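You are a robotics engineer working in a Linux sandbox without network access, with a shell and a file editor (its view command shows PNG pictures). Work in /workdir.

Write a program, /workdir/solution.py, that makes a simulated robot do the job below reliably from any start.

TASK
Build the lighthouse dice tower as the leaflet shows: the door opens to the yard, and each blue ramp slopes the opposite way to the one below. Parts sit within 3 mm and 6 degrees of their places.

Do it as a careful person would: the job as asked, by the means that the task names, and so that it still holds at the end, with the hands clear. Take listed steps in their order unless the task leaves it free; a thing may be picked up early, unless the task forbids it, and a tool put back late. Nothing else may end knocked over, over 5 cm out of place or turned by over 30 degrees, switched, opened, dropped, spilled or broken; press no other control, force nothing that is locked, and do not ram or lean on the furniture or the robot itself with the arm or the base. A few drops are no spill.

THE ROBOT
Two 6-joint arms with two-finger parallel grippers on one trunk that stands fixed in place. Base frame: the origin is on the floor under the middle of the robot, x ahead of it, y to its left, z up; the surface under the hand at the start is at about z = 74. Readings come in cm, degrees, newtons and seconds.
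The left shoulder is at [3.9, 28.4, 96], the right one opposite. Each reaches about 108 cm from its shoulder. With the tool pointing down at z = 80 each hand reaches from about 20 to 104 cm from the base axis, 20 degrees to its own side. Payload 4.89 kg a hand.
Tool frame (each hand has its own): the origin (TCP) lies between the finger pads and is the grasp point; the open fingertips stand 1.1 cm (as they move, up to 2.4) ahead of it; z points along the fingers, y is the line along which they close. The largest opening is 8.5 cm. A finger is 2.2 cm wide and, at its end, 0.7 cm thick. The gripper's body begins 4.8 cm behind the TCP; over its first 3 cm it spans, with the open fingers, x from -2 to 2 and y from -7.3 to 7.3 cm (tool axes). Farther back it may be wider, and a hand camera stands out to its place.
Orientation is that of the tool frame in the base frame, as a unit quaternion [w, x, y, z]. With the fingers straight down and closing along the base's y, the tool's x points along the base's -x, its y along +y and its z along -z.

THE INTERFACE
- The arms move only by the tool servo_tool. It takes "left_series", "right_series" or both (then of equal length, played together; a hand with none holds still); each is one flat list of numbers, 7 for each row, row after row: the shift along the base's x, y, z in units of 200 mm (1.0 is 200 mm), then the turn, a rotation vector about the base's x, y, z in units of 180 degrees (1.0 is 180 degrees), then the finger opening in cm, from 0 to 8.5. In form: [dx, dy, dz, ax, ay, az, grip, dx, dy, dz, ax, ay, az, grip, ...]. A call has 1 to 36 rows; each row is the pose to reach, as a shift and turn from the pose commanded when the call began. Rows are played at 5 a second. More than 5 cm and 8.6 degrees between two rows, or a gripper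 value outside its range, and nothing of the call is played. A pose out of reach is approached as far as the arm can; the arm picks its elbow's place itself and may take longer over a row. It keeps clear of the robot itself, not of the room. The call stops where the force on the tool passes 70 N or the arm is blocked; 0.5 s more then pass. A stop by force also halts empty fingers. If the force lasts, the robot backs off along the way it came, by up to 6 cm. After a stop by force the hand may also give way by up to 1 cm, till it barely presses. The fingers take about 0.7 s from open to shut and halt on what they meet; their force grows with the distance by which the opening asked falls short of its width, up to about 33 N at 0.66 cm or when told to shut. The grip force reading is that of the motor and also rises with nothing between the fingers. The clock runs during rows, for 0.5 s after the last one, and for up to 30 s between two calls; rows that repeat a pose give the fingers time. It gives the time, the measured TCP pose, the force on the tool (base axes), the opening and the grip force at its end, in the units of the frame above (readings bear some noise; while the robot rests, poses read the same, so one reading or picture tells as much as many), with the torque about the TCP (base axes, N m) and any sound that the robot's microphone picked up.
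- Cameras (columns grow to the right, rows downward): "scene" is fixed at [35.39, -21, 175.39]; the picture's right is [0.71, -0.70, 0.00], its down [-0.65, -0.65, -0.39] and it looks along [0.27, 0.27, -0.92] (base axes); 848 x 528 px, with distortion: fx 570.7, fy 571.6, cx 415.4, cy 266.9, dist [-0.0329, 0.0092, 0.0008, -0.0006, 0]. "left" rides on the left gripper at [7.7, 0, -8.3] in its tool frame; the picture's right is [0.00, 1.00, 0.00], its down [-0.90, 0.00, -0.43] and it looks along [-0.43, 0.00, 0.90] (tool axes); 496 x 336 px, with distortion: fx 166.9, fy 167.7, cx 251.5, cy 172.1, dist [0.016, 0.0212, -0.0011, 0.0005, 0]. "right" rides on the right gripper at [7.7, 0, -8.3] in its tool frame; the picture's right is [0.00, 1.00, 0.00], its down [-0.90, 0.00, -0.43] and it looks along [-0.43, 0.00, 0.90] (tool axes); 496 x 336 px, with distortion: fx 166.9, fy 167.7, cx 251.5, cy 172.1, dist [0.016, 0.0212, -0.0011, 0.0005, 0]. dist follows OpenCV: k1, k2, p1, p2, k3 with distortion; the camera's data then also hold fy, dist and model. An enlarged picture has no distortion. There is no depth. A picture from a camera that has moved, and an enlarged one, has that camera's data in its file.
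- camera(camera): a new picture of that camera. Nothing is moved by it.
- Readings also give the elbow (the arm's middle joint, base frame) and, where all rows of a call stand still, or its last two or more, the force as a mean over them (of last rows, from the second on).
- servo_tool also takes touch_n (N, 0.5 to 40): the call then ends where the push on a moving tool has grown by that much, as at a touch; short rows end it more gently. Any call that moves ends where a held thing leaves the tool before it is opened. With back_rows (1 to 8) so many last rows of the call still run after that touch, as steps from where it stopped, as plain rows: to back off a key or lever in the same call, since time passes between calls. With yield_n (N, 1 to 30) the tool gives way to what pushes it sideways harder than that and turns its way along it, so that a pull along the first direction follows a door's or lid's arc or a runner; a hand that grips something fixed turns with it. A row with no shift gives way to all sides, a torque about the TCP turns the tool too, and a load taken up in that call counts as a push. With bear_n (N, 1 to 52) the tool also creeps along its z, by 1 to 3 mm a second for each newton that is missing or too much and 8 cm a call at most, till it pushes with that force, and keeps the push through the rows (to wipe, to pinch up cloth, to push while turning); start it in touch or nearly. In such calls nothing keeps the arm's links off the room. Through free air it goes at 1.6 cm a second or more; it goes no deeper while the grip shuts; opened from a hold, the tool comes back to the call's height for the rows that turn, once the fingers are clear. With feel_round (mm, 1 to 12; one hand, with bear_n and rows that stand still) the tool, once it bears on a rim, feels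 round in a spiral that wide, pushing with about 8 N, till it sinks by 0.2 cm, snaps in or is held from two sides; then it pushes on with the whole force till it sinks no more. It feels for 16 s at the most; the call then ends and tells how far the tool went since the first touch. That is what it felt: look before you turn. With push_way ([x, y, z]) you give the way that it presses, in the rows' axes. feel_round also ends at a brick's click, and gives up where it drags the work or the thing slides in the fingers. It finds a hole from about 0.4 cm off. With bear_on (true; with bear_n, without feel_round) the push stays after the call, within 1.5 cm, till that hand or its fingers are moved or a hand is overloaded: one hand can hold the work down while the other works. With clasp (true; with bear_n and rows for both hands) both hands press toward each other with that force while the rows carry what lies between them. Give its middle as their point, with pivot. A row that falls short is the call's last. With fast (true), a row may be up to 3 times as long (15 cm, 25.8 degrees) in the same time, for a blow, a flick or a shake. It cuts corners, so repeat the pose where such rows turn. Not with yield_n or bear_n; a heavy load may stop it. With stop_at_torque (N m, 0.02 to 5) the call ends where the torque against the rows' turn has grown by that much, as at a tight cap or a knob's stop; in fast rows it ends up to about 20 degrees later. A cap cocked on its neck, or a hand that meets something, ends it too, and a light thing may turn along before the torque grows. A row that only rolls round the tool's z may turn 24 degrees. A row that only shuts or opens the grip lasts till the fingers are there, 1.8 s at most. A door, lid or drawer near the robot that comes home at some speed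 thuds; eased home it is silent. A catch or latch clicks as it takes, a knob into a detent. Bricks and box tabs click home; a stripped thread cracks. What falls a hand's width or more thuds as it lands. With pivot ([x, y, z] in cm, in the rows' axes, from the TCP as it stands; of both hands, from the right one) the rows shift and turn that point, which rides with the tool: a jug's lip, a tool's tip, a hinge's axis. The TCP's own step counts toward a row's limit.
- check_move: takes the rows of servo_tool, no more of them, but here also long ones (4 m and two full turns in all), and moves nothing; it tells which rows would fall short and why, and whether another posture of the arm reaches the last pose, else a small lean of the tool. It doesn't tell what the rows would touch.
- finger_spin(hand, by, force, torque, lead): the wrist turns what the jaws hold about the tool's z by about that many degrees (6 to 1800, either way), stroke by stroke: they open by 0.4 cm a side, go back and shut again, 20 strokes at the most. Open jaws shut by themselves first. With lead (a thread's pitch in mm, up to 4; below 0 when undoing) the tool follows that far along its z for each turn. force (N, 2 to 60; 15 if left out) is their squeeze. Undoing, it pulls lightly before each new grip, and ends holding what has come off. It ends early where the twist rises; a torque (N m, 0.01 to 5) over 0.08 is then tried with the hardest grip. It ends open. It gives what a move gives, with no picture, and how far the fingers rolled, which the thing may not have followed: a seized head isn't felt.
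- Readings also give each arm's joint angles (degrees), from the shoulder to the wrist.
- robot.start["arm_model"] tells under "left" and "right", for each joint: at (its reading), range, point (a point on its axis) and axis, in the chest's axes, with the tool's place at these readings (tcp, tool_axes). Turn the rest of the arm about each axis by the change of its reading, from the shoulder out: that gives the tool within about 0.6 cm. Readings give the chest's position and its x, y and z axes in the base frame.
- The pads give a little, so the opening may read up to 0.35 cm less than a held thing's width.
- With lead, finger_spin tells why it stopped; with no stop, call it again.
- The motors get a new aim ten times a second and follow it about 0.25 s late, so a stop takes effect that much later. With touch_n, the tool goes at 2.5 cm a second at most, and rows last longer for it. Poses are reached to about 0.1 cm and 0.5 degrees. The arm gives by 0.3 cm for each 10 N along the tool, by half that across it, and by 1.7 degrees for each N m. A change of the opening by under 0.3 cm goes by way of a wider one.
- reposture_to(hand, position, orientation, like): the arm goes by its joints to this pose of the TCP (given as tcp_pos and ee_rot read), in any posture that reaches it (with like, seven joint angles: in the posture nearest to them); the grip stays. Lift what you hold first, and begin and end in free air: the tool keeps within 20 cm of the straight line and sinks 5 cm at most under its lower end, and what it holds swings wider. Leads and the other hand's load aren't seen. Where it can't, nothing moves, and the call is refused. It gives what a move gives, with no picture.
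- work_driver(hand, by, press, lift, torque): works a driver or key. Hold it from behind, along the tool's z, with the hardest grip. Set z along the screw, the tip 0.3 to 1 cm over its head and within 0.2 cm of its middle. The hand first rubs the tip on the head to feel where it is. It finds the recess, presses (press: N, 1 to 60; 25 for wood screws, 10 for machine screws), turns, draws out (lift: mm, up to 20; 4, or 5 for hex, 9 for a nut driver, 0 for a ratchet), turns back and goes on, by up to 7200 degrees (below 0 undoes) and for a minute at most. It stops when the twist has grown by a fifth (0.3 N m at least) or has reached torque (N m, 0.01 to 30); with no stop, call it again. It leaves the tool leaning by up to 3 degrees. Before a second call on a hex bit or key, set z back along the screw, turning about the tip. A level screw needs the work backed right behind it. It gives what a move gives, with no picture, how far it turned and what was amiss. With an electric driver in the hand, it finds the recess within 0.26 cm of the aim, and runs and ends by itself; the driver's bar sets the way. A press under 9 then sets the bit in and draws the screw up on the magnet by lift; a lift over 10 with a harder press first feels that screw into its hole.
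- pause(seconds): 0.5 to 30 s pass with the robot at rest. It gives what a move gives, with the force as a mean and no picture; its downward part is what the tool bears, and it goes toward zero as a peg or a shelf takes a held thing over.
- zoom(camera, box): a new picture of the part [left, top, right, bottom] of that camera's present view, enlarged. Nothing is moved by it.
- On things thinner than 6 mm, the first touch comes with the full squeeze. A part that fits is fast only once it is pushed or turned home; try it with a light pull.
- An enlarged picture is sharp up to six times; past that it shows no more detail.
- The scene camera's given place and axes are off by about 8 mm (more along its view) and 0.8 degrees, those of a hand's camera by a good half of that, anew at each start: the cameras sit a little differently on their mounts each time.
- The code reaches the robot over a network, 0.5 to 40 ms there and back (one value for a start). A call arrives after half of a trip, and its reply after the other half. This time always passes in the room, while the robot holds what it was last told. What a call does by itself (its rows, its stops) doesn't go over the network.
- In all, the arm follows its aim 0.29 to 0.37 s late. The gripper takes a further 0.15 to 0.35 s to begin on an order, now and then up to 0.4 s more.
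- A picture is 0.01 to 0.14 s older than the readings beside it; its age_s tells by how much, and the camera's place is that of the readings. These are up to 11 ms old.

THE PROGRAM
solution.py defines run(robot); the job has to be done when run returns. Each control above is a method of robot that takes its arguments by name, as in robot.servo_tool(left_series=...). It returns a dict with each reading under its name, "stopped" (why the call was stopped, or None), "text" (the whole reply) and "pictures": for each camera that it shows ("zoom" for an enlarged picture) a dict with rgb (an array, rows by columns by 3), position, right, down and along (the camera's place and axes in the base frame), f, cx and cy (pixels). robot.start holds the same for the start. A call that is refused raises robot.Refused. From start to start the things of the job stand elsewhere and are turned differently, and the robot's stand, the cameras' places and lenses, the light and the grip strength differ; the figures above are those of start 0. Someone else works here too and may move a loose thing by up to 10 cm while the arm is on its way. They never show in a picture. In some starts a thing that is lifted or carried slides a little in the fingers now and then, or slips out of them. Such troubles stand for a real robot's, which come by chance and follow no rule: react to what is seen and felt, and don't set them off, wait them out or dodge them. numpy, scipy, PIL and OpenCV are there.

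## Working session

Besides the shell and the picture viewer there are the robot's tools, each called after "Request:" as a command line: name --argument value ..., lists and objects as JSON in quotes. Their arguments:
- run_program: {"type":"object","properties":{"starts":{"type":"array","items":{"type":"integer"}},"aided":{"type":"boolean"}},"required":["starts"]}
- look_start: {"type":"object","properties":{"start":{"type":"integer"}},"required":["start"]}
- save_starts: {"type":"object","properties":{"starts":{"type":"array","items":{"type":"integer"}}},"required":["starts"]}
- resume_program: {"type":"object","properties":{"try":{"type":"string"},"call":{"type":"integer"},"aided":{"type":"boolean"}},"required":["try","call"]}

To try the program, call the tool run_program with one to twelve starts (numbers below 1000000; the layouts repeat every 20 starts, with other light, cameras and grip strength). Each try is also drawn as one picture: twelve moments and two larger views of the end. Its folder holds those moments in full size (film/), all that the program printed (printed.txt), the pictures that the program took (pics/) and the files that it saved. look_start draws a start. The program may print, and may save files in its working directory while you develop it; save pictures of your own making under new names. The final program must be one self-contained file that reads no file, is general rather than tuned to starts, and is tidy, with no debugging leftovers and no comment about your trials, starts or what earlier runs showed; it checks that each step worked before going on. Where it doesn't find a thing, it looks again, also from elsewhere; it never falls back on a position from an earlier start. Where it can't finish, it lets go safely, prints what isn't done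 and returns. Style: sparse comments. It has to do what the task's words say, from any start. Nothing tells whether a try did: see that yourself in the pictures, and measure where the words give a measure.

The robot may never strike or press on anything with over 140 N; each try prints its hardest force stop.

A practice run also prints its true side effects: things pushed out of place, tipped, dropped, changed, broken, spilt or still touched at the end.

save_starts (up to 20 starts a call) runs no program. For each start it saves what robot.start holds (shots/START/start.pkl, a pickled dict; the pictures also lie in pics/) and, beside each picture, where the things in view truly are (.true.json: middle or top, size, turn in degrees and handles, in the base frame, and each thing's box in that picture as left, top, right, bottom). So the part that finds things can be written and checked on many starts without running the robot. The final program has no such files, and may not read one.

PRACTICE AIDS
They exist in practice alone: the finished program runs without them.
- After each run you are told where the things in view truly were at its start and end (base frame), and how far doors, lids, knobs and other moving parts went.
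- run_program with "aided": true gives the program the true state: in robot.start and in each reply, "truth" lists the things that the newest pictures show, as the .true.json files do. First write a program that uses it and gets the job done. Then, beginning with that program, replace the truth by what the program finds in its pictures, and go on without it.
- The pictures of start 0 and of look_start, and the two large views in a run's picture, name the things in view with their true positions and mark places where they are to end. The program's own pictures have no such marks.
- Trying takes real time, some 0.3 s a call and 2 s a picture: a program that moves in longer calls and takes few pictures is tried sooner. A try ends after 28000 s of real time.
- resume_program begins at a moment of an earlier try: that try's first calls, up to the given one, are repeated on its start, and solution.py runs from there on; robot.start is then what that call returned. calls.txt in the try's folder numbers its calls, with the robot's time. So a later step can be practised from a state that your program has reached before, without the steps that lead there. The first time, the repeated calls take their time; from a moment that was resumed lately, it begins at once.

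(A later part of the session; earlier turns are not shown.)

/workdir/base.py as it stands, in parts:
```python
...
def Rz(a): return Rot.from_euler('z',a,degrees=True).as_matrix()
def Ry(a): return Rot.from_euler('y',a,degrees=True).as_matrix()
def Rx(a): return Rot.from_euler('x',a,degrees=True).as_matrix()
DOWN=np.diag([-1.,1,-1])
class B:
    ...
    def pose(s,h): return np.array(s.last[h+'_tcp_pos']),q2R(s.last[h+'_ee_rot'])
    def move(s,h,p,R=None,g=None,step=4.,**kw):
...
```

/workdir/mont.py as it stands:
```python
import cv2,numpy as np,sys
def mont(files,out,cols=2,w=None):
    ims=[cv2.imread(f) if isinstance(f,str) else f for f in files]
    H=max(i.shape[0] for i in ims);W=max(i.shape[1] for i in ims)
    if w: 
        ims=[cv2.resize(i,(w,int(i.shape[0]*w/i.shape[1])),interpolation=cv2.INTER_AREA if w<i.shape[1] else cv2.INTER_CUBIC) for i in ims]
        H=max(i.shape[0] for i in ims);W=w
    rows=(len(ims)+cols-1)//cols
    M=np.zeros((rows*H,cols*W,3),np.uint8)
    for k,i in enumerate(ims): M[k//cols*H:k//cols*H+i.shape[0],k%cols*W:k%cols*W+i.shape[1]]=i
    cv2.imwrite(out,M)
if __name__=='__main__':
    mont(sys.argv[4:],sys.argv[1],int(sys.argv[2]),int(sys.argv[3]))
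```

View /workdir/pics/a.png

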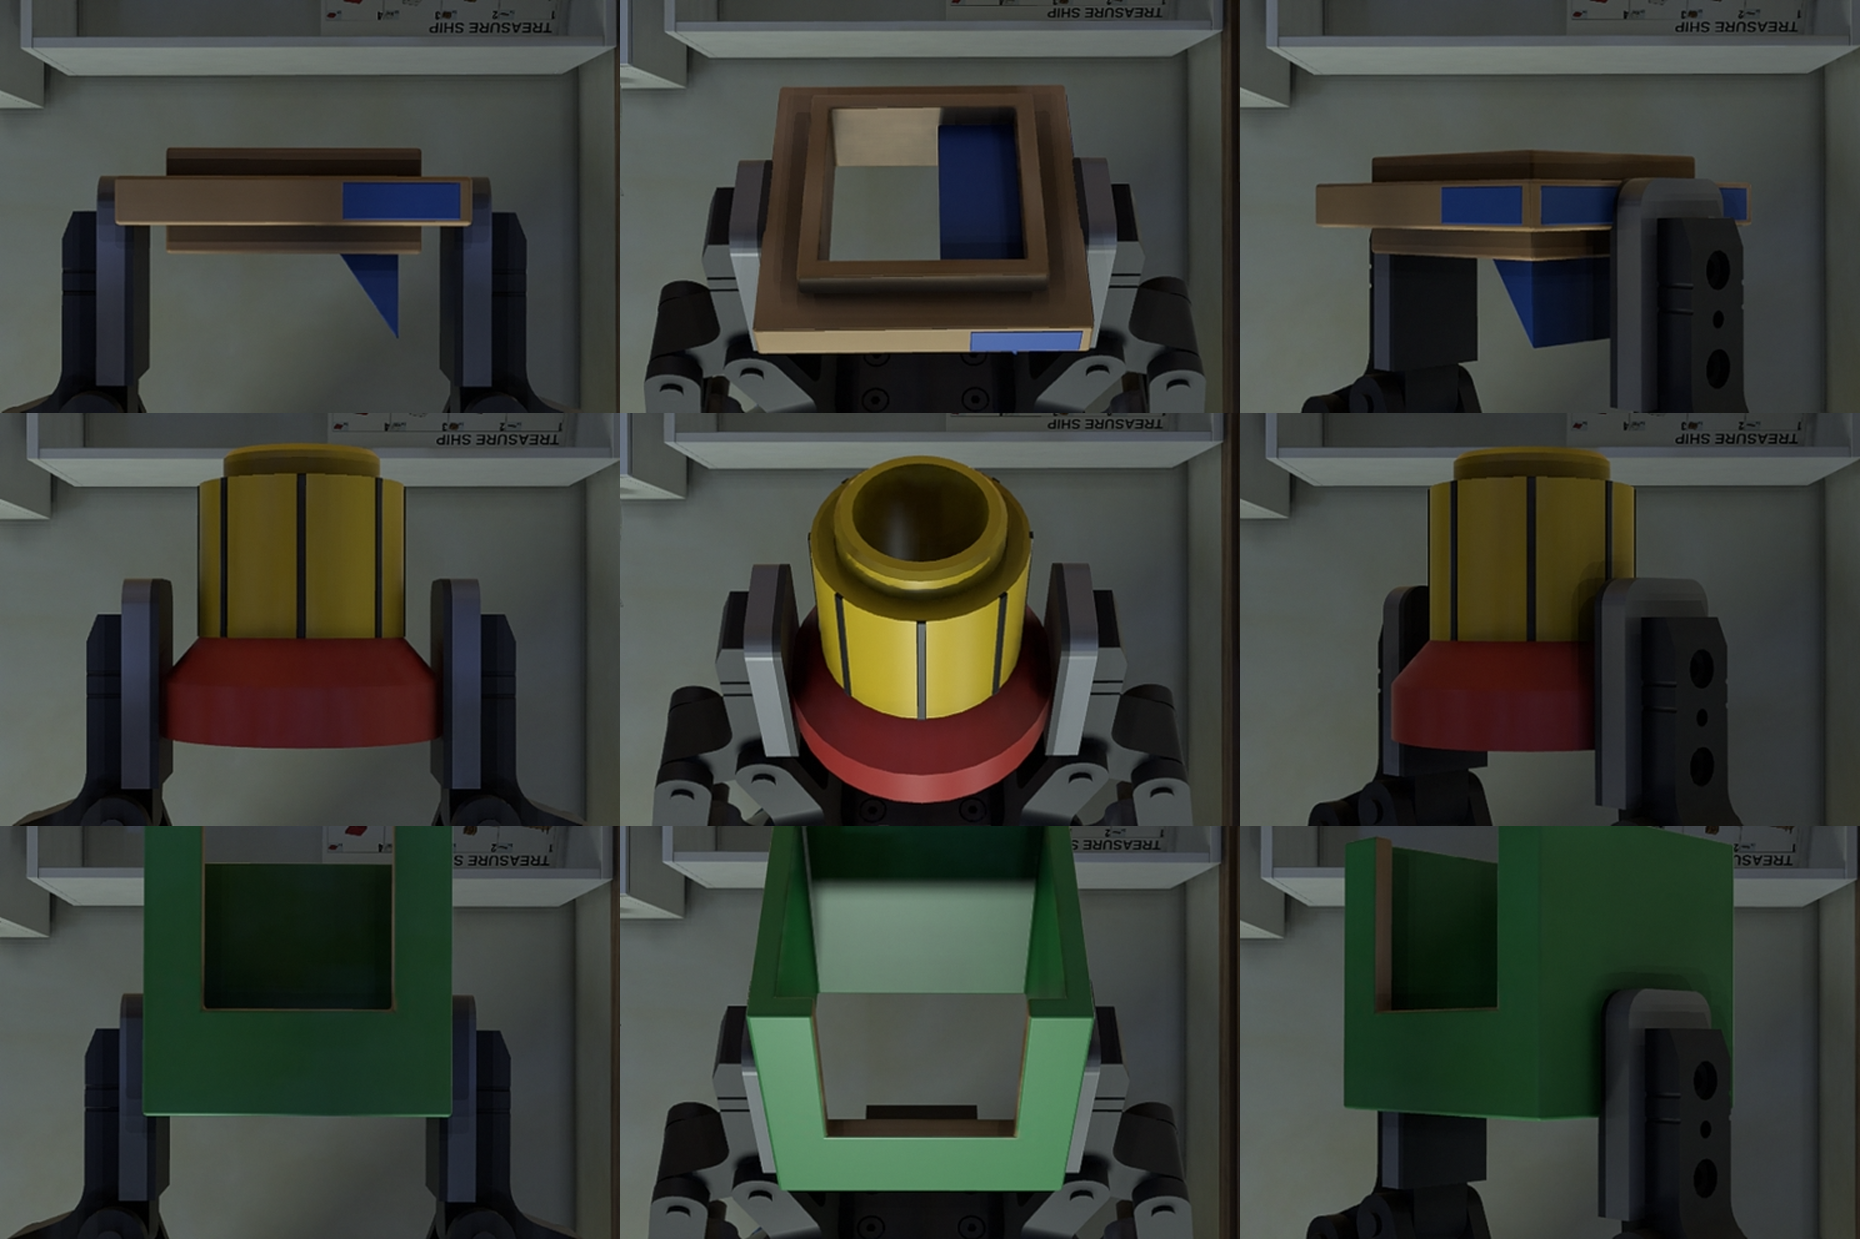

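View /workdir/pics/b.png

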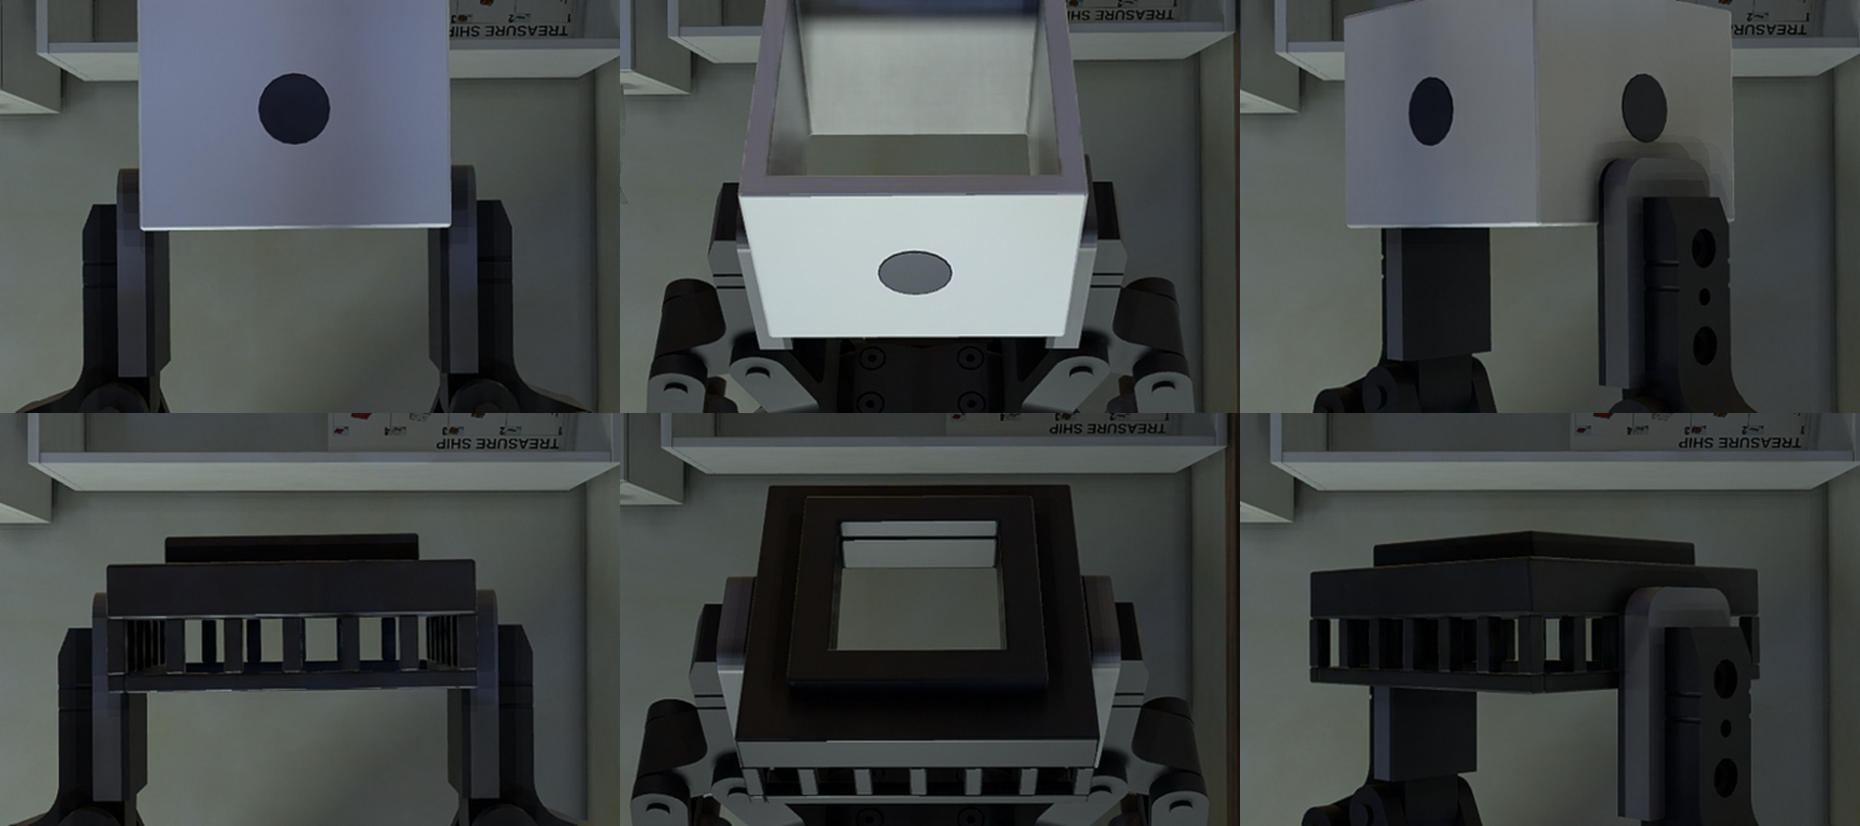

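View /workdir/pics/c.png

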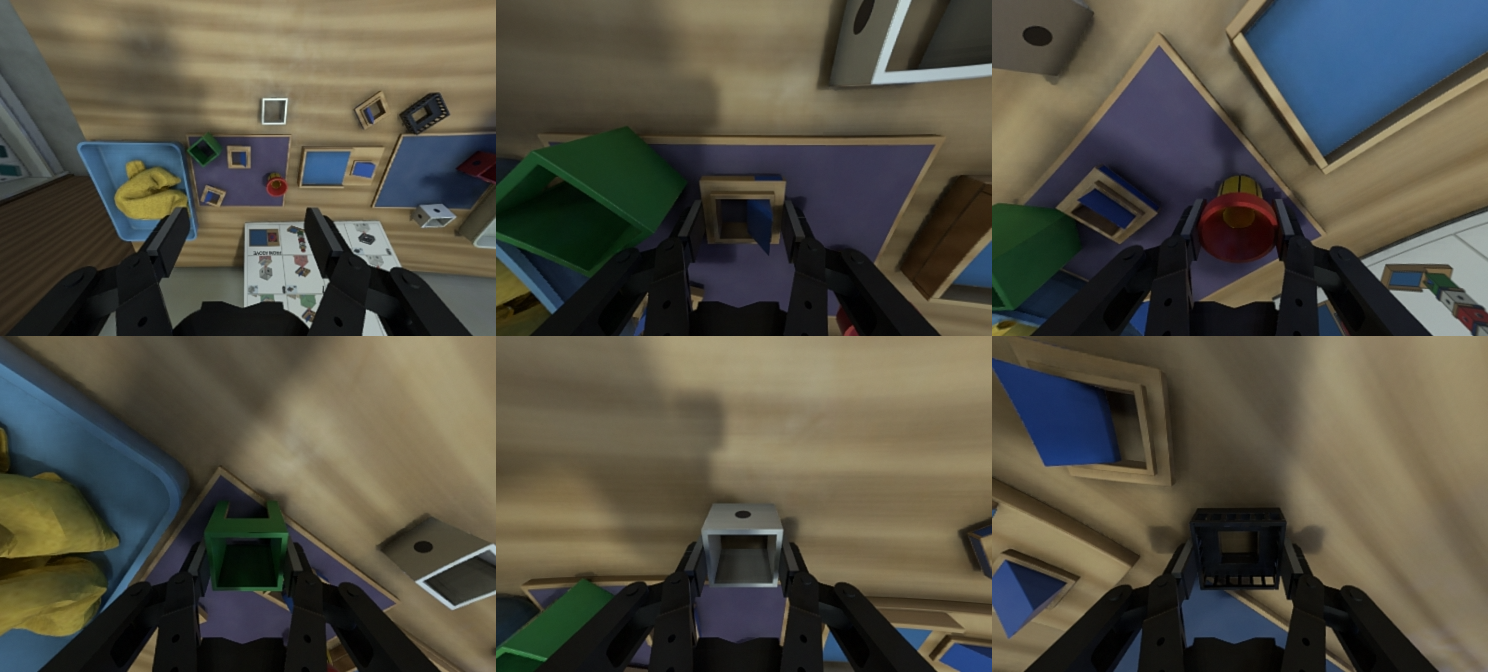

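```bash
cd /workdir; cat base.py > solution.py; cat >> solution.py <<'EOF'
def view(b,h,P,yaw,lean,off,dist,w,roll=0):
    R=Rz(yaw)@Ry(-lean)@Rx(roll)@DOWN
    ray=R@np.array([-np.sin(np.radians(off)),0,np.cos(np.radians(off))])
    p=np.array(P)-ray*dist-R@np.array([7.7,0,-8.3])
    b.move(h,p,R)
    d=np.array(P)-(b.pose(h)[0]+b.pose(h)[1]@np.array([7.7,0,-8.3]))
    u=b.pose(h)[1].T@d
    z=u@[-0.43,0,0.903];x=251.5+166.9*u[1]/z;y=172.1+167.7*(u@[-0.903,0,-0.43])/z
    r=166.9*w/z/2
    t=time.time()
    o=b.r.zoom(camera=h,box=[int(x-r*1.476),int(y-r),int(x+r*1.476),int(y+r)])
    print(o['text'],o['pictures']['zoom']['rgb'].shape,time.time()-t)
def run(robot):
    b=B(robot)
    C=[61.8,2,75]
    b.move('left',[50,40,105])
    for yaw,lean,off,dist,w,roll in [(0,0,15,35,18,0),(90,0,15,30,25,0),(-70,0,15,30,25,0),(0,30,15,28,16,0),(30,-15,15,28,20,-20)]:
        view(b,'right',C,yaw,lean,off,dist,w,roll)
    T=[61.8,7,76]
    for yaw,lean in [(45,10),(135,10),(0,25),(-45,10)]:
        view(b,'right',T,yaw,lean,25,20,9)
    for P in [[48,6.3,75.6],[47.7,-16,76],[49,16.9,75.3],[65.2,-14.5,77.5],[56.2,-31.8,77.4]]:
        for yaw,lean in [(-30,0),(30,15),(100,0)]:
            view(b,'right',P,yaw,lean,22,20,10)
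    b.move('right',[60,-10,95],DOWN)
    def raw(d,a=[0,0,0],n=2):
        p0,R0=b.pose('right')
        b.last=robot.servo_tool(right_series=(list(np.array(d)/20)+list(np.array(a)/180)+[8.5])*n)
        p,R=b.pose('right')
        print('raw',d,a,np.round(p-p0,2),np.round(Rot.from_matrix(R@R0.T).as_rotvec(degrees=True),2),b.last['clock'])
    for d in [[0,0,0],[.02,0,0],[.02,0,0],[.05,0,0],[-.05,0,0],[-.05,0,0],[-.1,0,0],[0,.03,0],[0,.05,0],[0,-.05,0],[0,-.1,0],[0,0,.05],[0,0,-.05],[0,0,-.5],[0,0,-.5],[0,0,0],[0,0,1]]: raw(d)
    for a in [[0,0,.3],[0,0,.5],[0,0,-.5],[0,0,-1],[.3,0,0],[-.5,0,0],[0,.5,0],[0,-.5,0]]: raw([0,0,0],a)
EOF
```

```text
(no output)
```

Request:
run_program --starts '[16]' --aided true

```text
start 16: the program ran to its end; ended at 105 s after 75 calls; force stops 0; side effects: none; picture: runs/005_start16/film.png
truly, at the start (base frame, cm): green door storey middle [56.2, -31.8, 77.4], turned -142.0 degrees; ramp deck middle [48.0, 6.3, 75.6], turned 128.0 degrees; white storey middle [76.0, 29.7, 76.8], turned 99.0 degrees; ramp deck middle [58.8, -24.0, 76.5], turned -90.0 degrees; red storey middle [61.0, 34.0, 76.9], turned -23.0 degrees; ramp deck middle [70.6, -31.8, 76.5], turned 66.0 degrees; white storey middle [47.7, -16.0, 76.0], turned 0.0 degrees; black gallery middle [49.0, 16.9, 75.3], turned -136.0 degrees; yellow lamp room middle [65.2, -14.5, 77.5], turned -40.0 degrees; blue parts board middle [64.3, 28.0, 74.4], turned -90.0 degrees; red t-shirt middle [69.0, 52.4, 77.6]; purple parts board middle [64.3, -24.0, 74.4], turned -90.0 degrees; white wash tub middle [69.8, 52.8, 76.2], turned 90.0 degrees; dice yard middle [61.8, 2.0, 75.9], turned -90.0 degrees; yellow t-shirt middle [70.6, -48.4, 77.6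]
truly, at the end (base frame, cm): green door storey middle [56.2, -31.8, 77.4], turned -142.0 degrees; ramp deck middle [48.0, 6.3, 75.6], turned 128.0 degrees; white storey middle [76.0, 29.7, 76.8], turned 99.0 degrees; ramp deck middle [58.8, -24.0, 76.5], turned -90.0 degrees; red storey middle [61.0, 34.0, 76.9], turned -23.0 degrees; ramp deck middle [70.6, -31.8, 76.5], turned 66.0 degrees; white storey middle [47.7, -16.0, 76.0], turned 0.0 degrees; black gallery middle [49.0, 16.9, 75.3], turned -136.0 degrees; yellow lamp room middle [65.2, -14.5, 77.5], turned -40.0 degrees; dice yard middle [61.8, 2.0, 75.9], turned -90.0 degrees; purple parts board middle [64.3, -24.0, 74.4], turned -90.0 degrees; lighthouse leaflet middle [90.6, -1.7, 87.3], turned -88.0 degrees; red t-shirt middle [69.0, 52.4, 77.6]; blue parts board middle [64.3, 28.0, 74.4], turned -90.0 degrees; white wash tub middle [69.8, 52.8, 76.2], turned 90.0 degrees; yellow t-shirt middle [70.6, -48.4, 77.6]
 own (331, 496, 3) 1.3976433277130127
move right [ 65.16 -14.3   87.74] [65.11, -14.3, 87.66] [-0.001, 0.766, -0.643, -0.001] None [0.9, -1.1, -0.2] 8.5 [] 1.7
3.96 times; it has an f, cx and cy of its own (331, 496, 3) 0.9341042041778564
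move right [ 56.38 -31.9   87.64] [56.45, -31.9, 87.73] [-0.001, 0.259, 0.966, 0.002] None [-0.9, 0.3, -0.5] 8.5 [] 3.0
3.96 times; it has an f, cx and cy of its own (331, 496, 3) 1.5538020133972168
move right [ 54.08 -33.03  87.35] [54.12, -32.98, 87.25] [0.125, -0.259, 0.957, 0.033] None [-0.3, -0.1, 0.4] 8.5 [] 2.1
3.96 times; it has an f, cx and cy of its own (331, 496, 3) 1.0339856147766113
move right [ 56.16 -31.6   87.64] [56.13, -31.59, 87.66] [-0.001, 0.764, -0.645, -0.001] None [-0.6, 0.2, -0.2] 8.5 [] 1.8
3.96 times; it has an f, cx and cy of its own (331, 496, 3) 1.4634497165679932
move right [ 60 -10  95] [59.93, -9.99, 95.02] [0.001, -0.001, 1.0, 0.001] None [0.4, -0.7, -0.9] 8.5 [] 2.5
raw [0, 0, 0] [0, 0, 0] [ 0.01 -0.03  0.01] [0. 0. 0.] 78.8
raw [0.02, 0, 0] [0, 0, 0] [-0.01  0.    0.  ] [0. 0. 0.] 79.9
raw [0.02, 0, 0] [0, 0, 0] [ 0.1  -0.05  0.  ] [0. 0. 0.] 81.0
raw [0.05, 0, 0] [0, 0, 0] [0. 0. 0.] [0. 0. 0.] 82.1
raw [-0.05, 0, 0] [0, 0, 0] [-0.08  0.05  0.02] [0. 0. 0.] 83.2
raw [-0.05, 0, 0] [0, 0, 0] [ 0.01  0.   -0.01] [0. 0. 0.] 84.2
raw [-0.1, 0, 0] [0, 0, 0] [-0.08  0.01 -0.02] [0. 0. 0.] 85.3
raw [0, 0.03, 0] [0, 0, 0] [0. 0. 0.] [0. 0. 0.] 86.4
raw [0, 0.05, 0] [0, 0, 0] [0. 0. 0.] [0. 0. 0.] 87.5
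raw [0, -0.05, 0] [0, 0, 0] [0. 0. 0.] [0. 0. 0.] 88.6
raw [0, -0.1, 0] [0, 0, 0] [-0.02 -0.11  0.01] [0. 0. 0.] 89.7
raw [0, 0, 0.05] [0, 0, 0] [0.   0.01 0.  ] [0. 0. 0.] 90.7
raw [0, 0, -0.05] [0, 0, 0] [0. 0. 0.] [0. 0. 0.] 91.8
raw [0, 0, -0.5] [0, 0, 0] [-0.01  0.02 -0.51] [0. 0. 0.] 92.9
raw [0, 0, -0.5] [0, 0, 0] [-0.01 -0.02 -0.5 ] [0. 0. 0.] 94.0
raw [0, 0, 0] [0, 0, 0] [0.01 0.   0.  ] [0. 0. 0.] 95.1
raw [0, 0, 1] [0, 0, 0] [-0.02  0.    0.99] [0. 0. 0.] 96.2
raw [0, 0, 0] [0, 0, 0.3] [0.   0.01 0.  ] [-0.   -0.    0.57] 97.3
raw [0, 0, 0] [0, 0, 0.5] [0. 0. 0.] [-0.   -0.    0.46] 98.3
raw [0, 0, 0] [0, 0, -0.5] [0. 0. 0.] [ 0.    0.   -0.57] 99.4
raw [0, 0, 0] [0, 0, -1] [-0.01  0.    0.  ] [ 0.    0.   -0.92] 100.5
raw [0, 0, 0] [0.3, 0, 0] [0.01 0.   0.  ] [0. 0. 0.] 101.6
raw [0, 0, 0] [-0.5, 0, 0] [0.   0.01 0.  ] [-0.46  0.12 -0.  ] 102.7
raw [0, 0, 0] [0, 0.5, 0] [ 0.    0.   -0.01] [ 0.12  0.46 -0.  ] 103.8
raw [0, 0, 0] [0, -0.5, 0] [0.03 0.   0.06] [-0.12 -0.46  0.  ] 104.8
```

```bash
cd /workdir; D=$(ls -d runs/*| tail -1); head -24 $D/printed.txt | cut -c1-160; python3 mont.py pics/a.png 3 496 $(ls $D/pics/*zoom.png | head -9)
```

```text
move left [ 50  40 105] [50.09, 39.91, 104.92] [0.001, 0.0, 1.0, -0.001] None [-0.5, 0.5, -0.4] 8.52 [] 1.7
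move right [ 60.44   2.   100.51] [60.51, 1.96, 100.47] [0.0, 0.0, 1.0, -0.001] None [0.1, 0.5, 0.2] 8.5 [] 2.2
3.84 times; it has an f, cx and cy of its own (331, 496, 3) 1.0906848907470703
move right [61.8   1.94 95.68] [61.76, 1.94, 95.65] [-0.002, -0.707, 0.707, 0.0] None [0.3, 0.2, -0.4] 8.5 [] 2.2
2.36 times; it has an f, cx and cy of its own (331, 496, 3) 1.6040871143341064
move right [61.78  2.06 95.68] [61.8, 2.11, 95.77] [0.0, 0.573, 0.82, -0.002] None [0.6, -0.1, 0.0] 8.5 [] 5.3
2.37 times; it has an f, cx and cy of its own (331, 496, 3) 1.4813222885131836
move right [52.82  2.   91.46] [52.76, 1.97, 91.54] [0.26, 0.001, 0.965, 0.001] None [0.8, -0.4, 0.7] 8.5 [] 2.0
3.44 times; it has an f, cx and cy of its own (331, 496, 3) 1.037755012512207
move right [62.92 10.05 91.9 ] [62.94, 10.09, 91.78] [-0.08, -0.275, 0.937, -0.2] None [0.6, -0.1, -0.4] 8.5 [] 2.2
2.76 times; it has an f, cx and cy of its own (331, 496, 3) 1.428058385848999
move right [60.07  5.27 85.55] [60.09, 5.28, 85.65] [0.082, -0.382, 0.92, 0.035] None [-0.2, -0.2, -0.9] 8.5 [] 1.5
4.43 times; it has an f, cx and cy of its own (331, 496, 3) 1.054767370223999
move right [63.53  5.27 85.55] [63.52, 5.2, 85.5] [-0.034, 0.92, -0.382, -0.078] None [0.0, 0.5, -0.6] 8.5 [] 2.3
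4.43 times; it has an f, cx and cy of its own (331, 496, 3) 1.4780306816101074
move right [56.97  7.   84.59] [56.93, 7.05, 84.52] [0.217, -0.001, 0.976, 0.001] None [0.4, 0.1, 0.0] 8.5 [] 3.4
4.43 times; it has an f, cx and cy of its own (331, 496, 3) 1.0037434101104736
move right [60.07  8.73 85.55] [60.11, 8.72, 85.61] [0.081, 0.383, 0.919, -0.033] None [-0.2, 0.7, -0.4] 8.5 [] 1.9
4.43 times; it has an f, cx and cy of its own (331, 496, 3) 1.4733822345733643
move right [48.18  6.2  85.84] [48.16, 6.17, 85.85] [-0.002, 0.259, 0.966, 0.002] None [0.7, -0.3, -0.5] 8.5 [] 1.8
3.96 times; it has an f, cx and cy of its own (331, 496, 3) 1.0507023334503174
move right [45.88  5.07 85.55] [45.94, 5.11, 85.47] [0.127, -0.258, 0.957, 0.031] None [0.5, -0.2, 0.4] 8.5 [] 2.4
3.96 times; it has an f, cx and cy of its own (331, 496, 3) 1.0556480884552002
move right [47.96  6.5  85.84] [47.87, 6.44, 85.91] [0.001, 0.765, -0.644, -0.001] None [-0.4, -0.4, -0.1] 8.5 [] 1.8
```

View /workdir/pics/a.png

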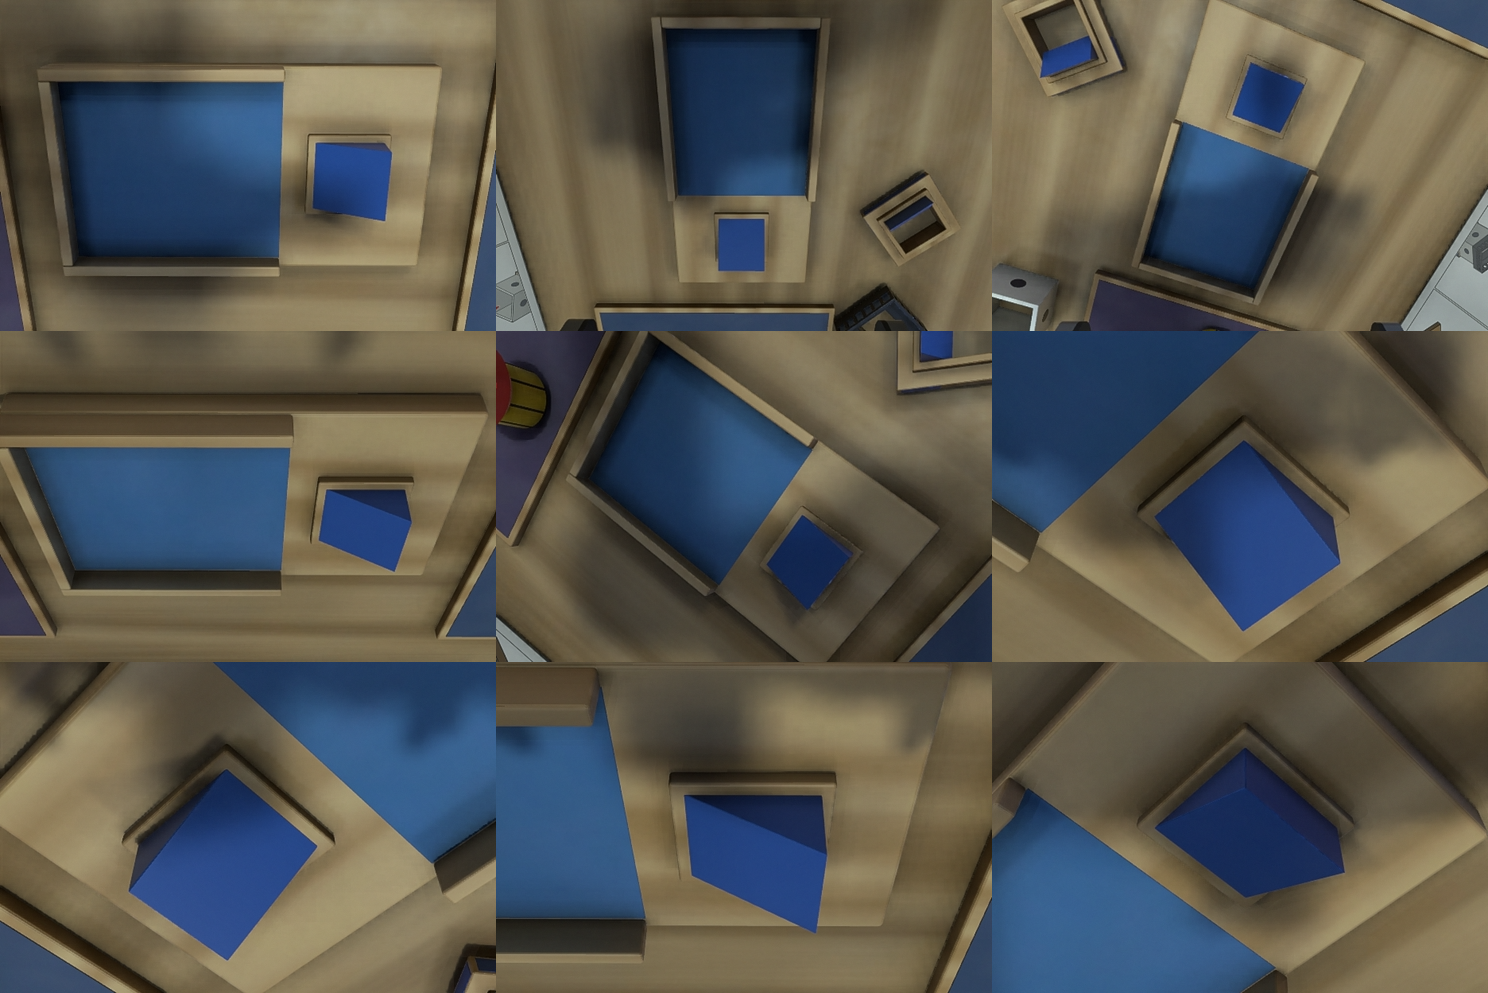

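```bash
mkdir -p /workdir/dev; cd /workdir/dev; cat > dims.py <<'EOF'
import numpy as np, cv2, json, glob, sys
from scipy.spatial import ConvexHull
from scipy.spatial.transform import Rotation as Rot
from scipy.optimize import least_squares
sys.path.insert(0,'..')
from mont import mont
def T(p=(0,0,0),rv=(0,0,0)):
    M=np.eye(4);M[:3,:3]=Rot.from_rotvec(rv).as_matrix();M[:3,3]=p;return M
def load(f):
    j=json.load(open(f[:-4]+'.json'));im=cv2.imread(f)
    M=np.eye(4);R=np.array([j['right'],j['down'],j['along']]).T
    M[:3,:3]=Rot.from_matrix(R).as_matrix();M[:3,3]=j['position']
    return dict(M=M,f=j['f'],c=np.array([j['cx'],j['cy']]),im=im,fl=cv2.GaussianBlur(np.sqrt(im.astype(np.float32)/255),(0,0),.6))
def rect(x0,x1,y0,y1,z):
    c=[(x0,y0,z),(x1,y0,z),(x1,y1,z),(x0,y1,z)];return [(c[i],c[(i+1)%4]) for i in range(4)]
def sq(w,z): return rect(-w/2,w/2,-w/2,w/2,z)
def posts(w,a,b): return [((x*w/2,y*w/2,a),(x*w/2,y*w/2,b)) for x in(-1,1) for y in(-1,1)]
def box(x0,x1,y0,y1,z0,z1): return [(x,y,z) for x in(x0,x1) for y in(y0,y1) for z in(z0,z1)]
def tube(o,i,a,b):
    o/=2;i/=2
    return [box(-o,o,i,o,a,b),box(-o,o,-o,-i,a,b),box(i,o,-o,o,a,b),box(-o,-i,-o,o,a,b)]
def wedge(xh,xl,w,z0,z1):
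    L=[];w/=2
    for y in(-w,w): L+=[((xh,y,z0),(xh,y,z1)),((xh,y,z1),(xl,y,z0)),((xl,y,z0),(xh,y,z0))]
    L+=[((x,-w,z),(x,w,z)) for x,z in((xh,z0),(xh,z1),(xl,z0))]
    return L,[(x,y,z) for x,z in((xh,z0),(xh,z1),(xl,z0)) for y in(-w,w)]
def circ(r,z,n=32):
    a=np.linspace(0,2*np.pi,n+1);r=r/np.cos(np.pi/n)**.67;c=[(r*np.cos(t),r*np.sin(t),z) for t in a];return [(c[i],c[i+1]) for i in range(n)]
def yard(x0=-4.5,x1=15.5,w=5.5,h=1.,xf=3.4,xw=3.4,t=.6,hw=2.2,pl=4.3,hp=1.5,rw=3.7,rh=-1.85,rl=1.85,rz=3.9):
    L=rect(x0,x1,-w,w,h)[:1]+rect(x0,x1,-w,w,h)[2:]+sq(pl,hp)+sq(pl,h)+rect(xf,x1-t,-w+t,w-t,h)
    L+=[((xw,s*y,hw),(x1-(w-y),s*y,hw)) for s in(-1,1) for y in(w,w-t)]+[((x1-d,-w+d,hw),(x1-d,w-d,hw)) for d in(0,t)]
    l,s=wedge(rh,rl,rw,hp,rz)
    return L+l,[box(x0,x1,-w,w,0,h),box(-pl/2,pl/2,-pl/2,pl/2,h,hp),s,box(xw,x1,w-t,w,h,hw),box(xw,x1,-w,-w+t,h,hw),box(x1-t,x1,-w,w,h,hw)]
def deck(o=5.8,a=.5,b=1.3,c=1.8,l=4.3,i=3.6,rw=3.5,rh=-1.75,rl=0,r0=.7,rz=3.3):
    L=sq(o,a)+sq(o,b)+posts(o,a,b)+sq(l,c)+sq(l,b)+sq(i,c)
    ll,s=wedge(rh,rl,rw,r0,rz)
    return L+ll,tube(o,i,a,b)+tube(l,i,0,c)+[s]
def storey(o=5.2,i=4.5,h=4.):
    return sq(o,0)+sq(o,h)+sq(i,h)+posts(o,0,h)+sq(i,0),tube(o,i,0,h)
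def green(o=5.2,i=4.5,h=5.,dw=1.6,dh=3.2):
    L=sq(o,h)+sq(i,h)+posts(o,0,h)+[sq(o,0)[k] for k in(0,2,3)]+[sq(i,0)[k] for k in(0,2,3)]
    for x in(i/2,o/2): L+=[((x,y,0),(x,y,dh)) for y in(-dw,dw)]+[((x,-dw,dh),(x,dw,dh))]
    t=tube(o,i,0,h)
    return L,t[:2]+t[3:]+[box(i/2,o/2,-o/2,o/2,dh,h),box(i/2,o/2,-o/2,-dw,0,h),box(i/2,o/2,dw,o/2,0,h)]
def gallery(o=6.,a=.5,b=1.3,c=2.3,h=2.6,ri=5.4,i=3.2):
    return sq(o,a)+sq(o,h)+sq(ri,h)+sq(o,c)+sq(i,b)+sq(i,0)+posts(o,a,h)+sq(o,b),tube(o,i,a,b)+tube(4.3,i,0,a)+tube(o,ri,c,h)
def lamp(ro=2.6,h=5.2,ri=2.25,zc=4.2,rb=1.92,zb=3.4,z0=.5):
    ring=lambda r,z:[c[0] for c in circ(r,z)]
    return circ(ro,h)+circ(ri,h)+circ(ro,zc)+circ(rb,z0)+circ(rb,zb),[ring(ro,h)+ring(ro,zc)+ring(rb,zb),ring(rb,zb)+ring(rb,z0)]
def samples(L,n=None):
    L=np.array(L,float)
    if n is None: n=np.maximum(1,np.round(np.linalg.norm(L[:,1]-L[:,0],axis=1)/.3)).astype(int)
    k=np.repeat(np.arange(len(L)),n);fr=np.concatenate([(np.arange(m)+.5)/m for m in n])
    d=L[k,1]-L[k,0]
    return L[k,0]+d*fr[:,None],d/np.linalg.norm(d,axis=1)[:,None],n
def visible(P,eye,S):
    ok=np.ones(len(P),bool);D=eye-P
    for s in S:
        E=ConvexHull(np.array(s,float)).equations
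        a=P@E[:,:3].T+E[:,3]+.015;b=D@E[:,:3].T
        with np.errstate(all='ignore'): t=-a/b
        lo=np.where(b<0,t,0).max(1).clip(0);hi=np.where(b>0,t,1).min(1)
        ok&=~(lo<hi)
    return ok
def proj(v,X,P):
    Q=P@X[:3,:3].T+X[:3,3];return Q[:,:2]/Q[:,2:]*v['f']+v['c']
def match(v,X,P,Tn,S,reach):
    eye=np.linalg.inv(X)[:3,3];u=proj(v,X,P);t=proj(v,X,P+.01*Tn)-u;t/=np.linalg.norm(t,axis=1)[:,None];n=t[:,::-1]*[1,-1]
    H,W=v['im'].shape[:2]
    ok=visible(P,eye,S)&(u[:,0]>4)&(u[:,1]>4)&(u[:,0]<W-5)&(u[:,1]<H-5)
    s=np.arange(-reach-1,reach+1.01,.25);prof=0
    for a in(-2,-1,0,1,2):
        q=(u[:,None]+n[:,None]*s[None,:,None]+a*t[:,None]).astype(np.float32)
        prof=prof+cv2.remap(v['fl'],q[...,0],q[...,1],cv2.INTER_LINEAR,borderMode=cv2.BORDER_REPLICATE)/5
    g=np.linalg.norm(prof[:,4:]-prof[:,:-4],axis=2);s=s[2:-2]
    pk=(g[:,1:-1]>=g[:,2:])&(g[:,1:-1]>g[:,:-2])&(g[:,1:-1]>.012);sc=np.sqrt(g[:,1:-1])*pk*np.exp(-.5*(s[1:-1]/reach*1.5)**2)
    k=sc.argmax(1);ok&=sc.max(1)>0
    i=np.flatnonzero(ok)
    return i,(u+n*s[1:-1][k][:,None])[i],n[i],np.minimum(1,g[np.arange(len(g)),k+1]/.06)[i]**.5
def fit(fn,views,pose,cal,free,fitcal,reaches,fitpose=[0,1,2,3,4,5]):
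    import inspect
    d={k:p.default for k,p in inspect.signature(fn).parameters.items()}
    x=np.r_[np.zeros(6),cal,[d[k] for k in free]];n=samples(fn()[0])[2];x0=x.copy()
    mask=np.r_[np.isin(np.arange(6),fitpose),np.full(6,fitcal),np.ones(len(free),bool)]
    def Xs(x): return [np.linalg.inv(v['M']@T(x[6:9],x[9:12]))@pose@T(x[:3],x[3:6]) for v in views]
    for it,r in enumerate(reaches):
        L,S=fn(**dict(zip(free,x[12:])));P,Tn,_=samples(L,n)
        ms=[match(v,X,P,Tn,S,r) for v,X in zip(views,Xs(x))]
        m=mask.copy()
        if r>5: m[12:]=False
        def res(y):
            z=x.copy();z[m]=y
            P=samples(fn(**dict(zip(free,z[12:])))[0],n)[0]
            return np.concatenate([w*((proj(v,X,P[i])-q)*nn).sum(1) for v,X,(i,q,nn,w) in zip(views,Xs(z),ms)]+[(z-x0)[12:]*2])
        o=least_squares(res,x[m],loss='cauchy',f_scale=r/6,max_nfev=15,x_scale='jac');x[m]=o.x
    print(fn.__name__,'median res',np.median(abs(o.fun)).round(2),'cal',x[6:9].round(3),np.degrees(x[9:12]).round(2))
    Pz=pose@T(x[:3],x[3:6]);print(' pose',Pz[:3,3].round(3),Rot.from_matrix(Pz[:3,:3]).as_euler('xyz',degrees=True).round(2));print(' ',{k:round(float(a),3) for k,a in zip(free,x[12:])})
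    ims=[]
    L,S=fn(**dict(zip(free,x[12:])));P,Tn,_=samples(L,n*2)
    for v,X in zip(views,Xs(x)):
        im=cv2.resize(v['im'],None,fx=2,fy=2,interpolation=cv2.INTER_CUBIC)
        for u in proj(v,X,P[visible(P,np.linalg.inv(X)[:3,3],S)]): cv2.circle(im,tuple(np.round((u*2+.5)*8).astype(int)),8,(0,255,255),-1,cv2.LINE_AA,3)
        ims.append(im)
    return x[6:12],ims
if __name__=='__main__':
    V=[load(f) for f in sorted(glob.glob('../runs/005_start16/pics/*zoom.png'))]
    R=[16,16,12,12,8,8,6,5,5,4,4,3,3,3]
    cal,ims=fit(yard,V[:9],T([61.8,7.5,74],[0,0,-np.pi/2]),np.zeros(6),'x0 x1 w xf xw t hw pl hp rw rh rl rz'.split(),True,R)
    mont([ims[k] for k in(0,3,5,7)],'../pics/a.png',2,800)
    out=[]
    for k,(fn,p,yaw,free) in enumerate([(deck,[48,6.3,74],128,'o a c l i rw rh rl r0 rz'),(storey,[47.7,-16,74],0,'o i h'),(gallery,[49,16.9,74],-136,'o a b c ri i'),(lamp,[65.2,-14.5,74.9],0,'ro ri zc rb zb z0'),(green,[56.2,-31.8,74.9],-142,'o i h dw dh')]):
        _,ims=fit(fn,V[9+3*k:12+3*k],T(p,[0,0,np.radians(yaw)]),cal,free.split(),False,[6,6,5,4,4,3,3,3])
        out.append(ims[1])
    mont(out,'../pics/b.png',3,620)
EOF
time python3 dims.py
```

```text
yard median res 0.29 cal [ 0.324 -0.437 -0.473] [-0.46 -0.04 -0.22]
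 pose [61.787  7.454 74.395] [ 3.0e-02 -5.9e-01 -9.0e+01]
  {'x0': -4.444, 'x1': 15.465, 'w': 5.46, 'xf': 3.507, 'xw': 688288142.31, 't': 0.572, 'hw': 2.297, 'pl': 4.265, 'hp': 1.519, 'rw': 3.562, 'rh': -1.752, 'rl': 1.785, 'rz': 3.532}
deck median res 0.32 cal [ 0.324 -0.437 -0.473] [-0.46 -0.04 -0.22]
 pose [48.035  6.294 74.002] [ -0.31  -0.26 128.22]
  {'o': 5.775, 'a': 0.589, 'c': 1.793, 'l': 4.294, 'i': 3.617, 'rw': 3.602, 'rh': -1.763, 'rl': -0.073, 'r0': 0.572, 'rz': 3.331}
storey median res 0.24 cal [ 0.324 -0.437 -0.473] [-0.46 -0.04 -0.22]
 pose [ 47.699 -16.086  74.09 ] [ 0.03 -0.16  0.42]
  {'o': 5.168, 'i': 4.407, 'h': 3.922}
gallery median res 0.28 cal [ 0.324 -0.437 -0.473] [-0.46 -0.04 -0.22]
 pose [48.968 16.833 74.049] [ 2.40e-01 -7.00e-02 -1.36e+02]
  {'o': 5.957, 'a': 0.554, 'b': 1.378, 'c': 2.286, 'ri': 5.409, 'i': 3.07}
lamp median res 0.25 cal [ 0.324 -0.437 -0.473] [-0.46 -0.04 -0.22]
 pose [ 65.189 -14.55   74.955] [ 0.06 -0.19  4.76]
  {'ro': 2.586, 'ri': 2.281, 'zc': 4.21, 'rb': 1.86, 'zb': 3.4, 'z0': 0.493}
green median res 0.26 cal [ 0.324 -0.437 -0.473] [-0.46 -0.04 -0.22]
 pose [ 56.169 -31.874  75.018] [ 1.4000e-01  6.0000e-02 -1.4211e+02]
  {'o': 5.149, 'i': 4.41, 'h': 4.938, 'dw': 1.607, 'dh': 3.199}/workdir/dev/dims.py:68: RuntimeWarning: invalid value encountered in divide
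  eye=np.linalg.inv(X)[:3,3];u=proj(v,X,P);t=proj(v,X,P+.01*Tn)-u;t/=np.linalg.norm(t,axis=1)[:,None];n=t[:,::-1]*[1,-1]

real	0m23.996s
user	0m34.536s
sys	0m0.993s
```

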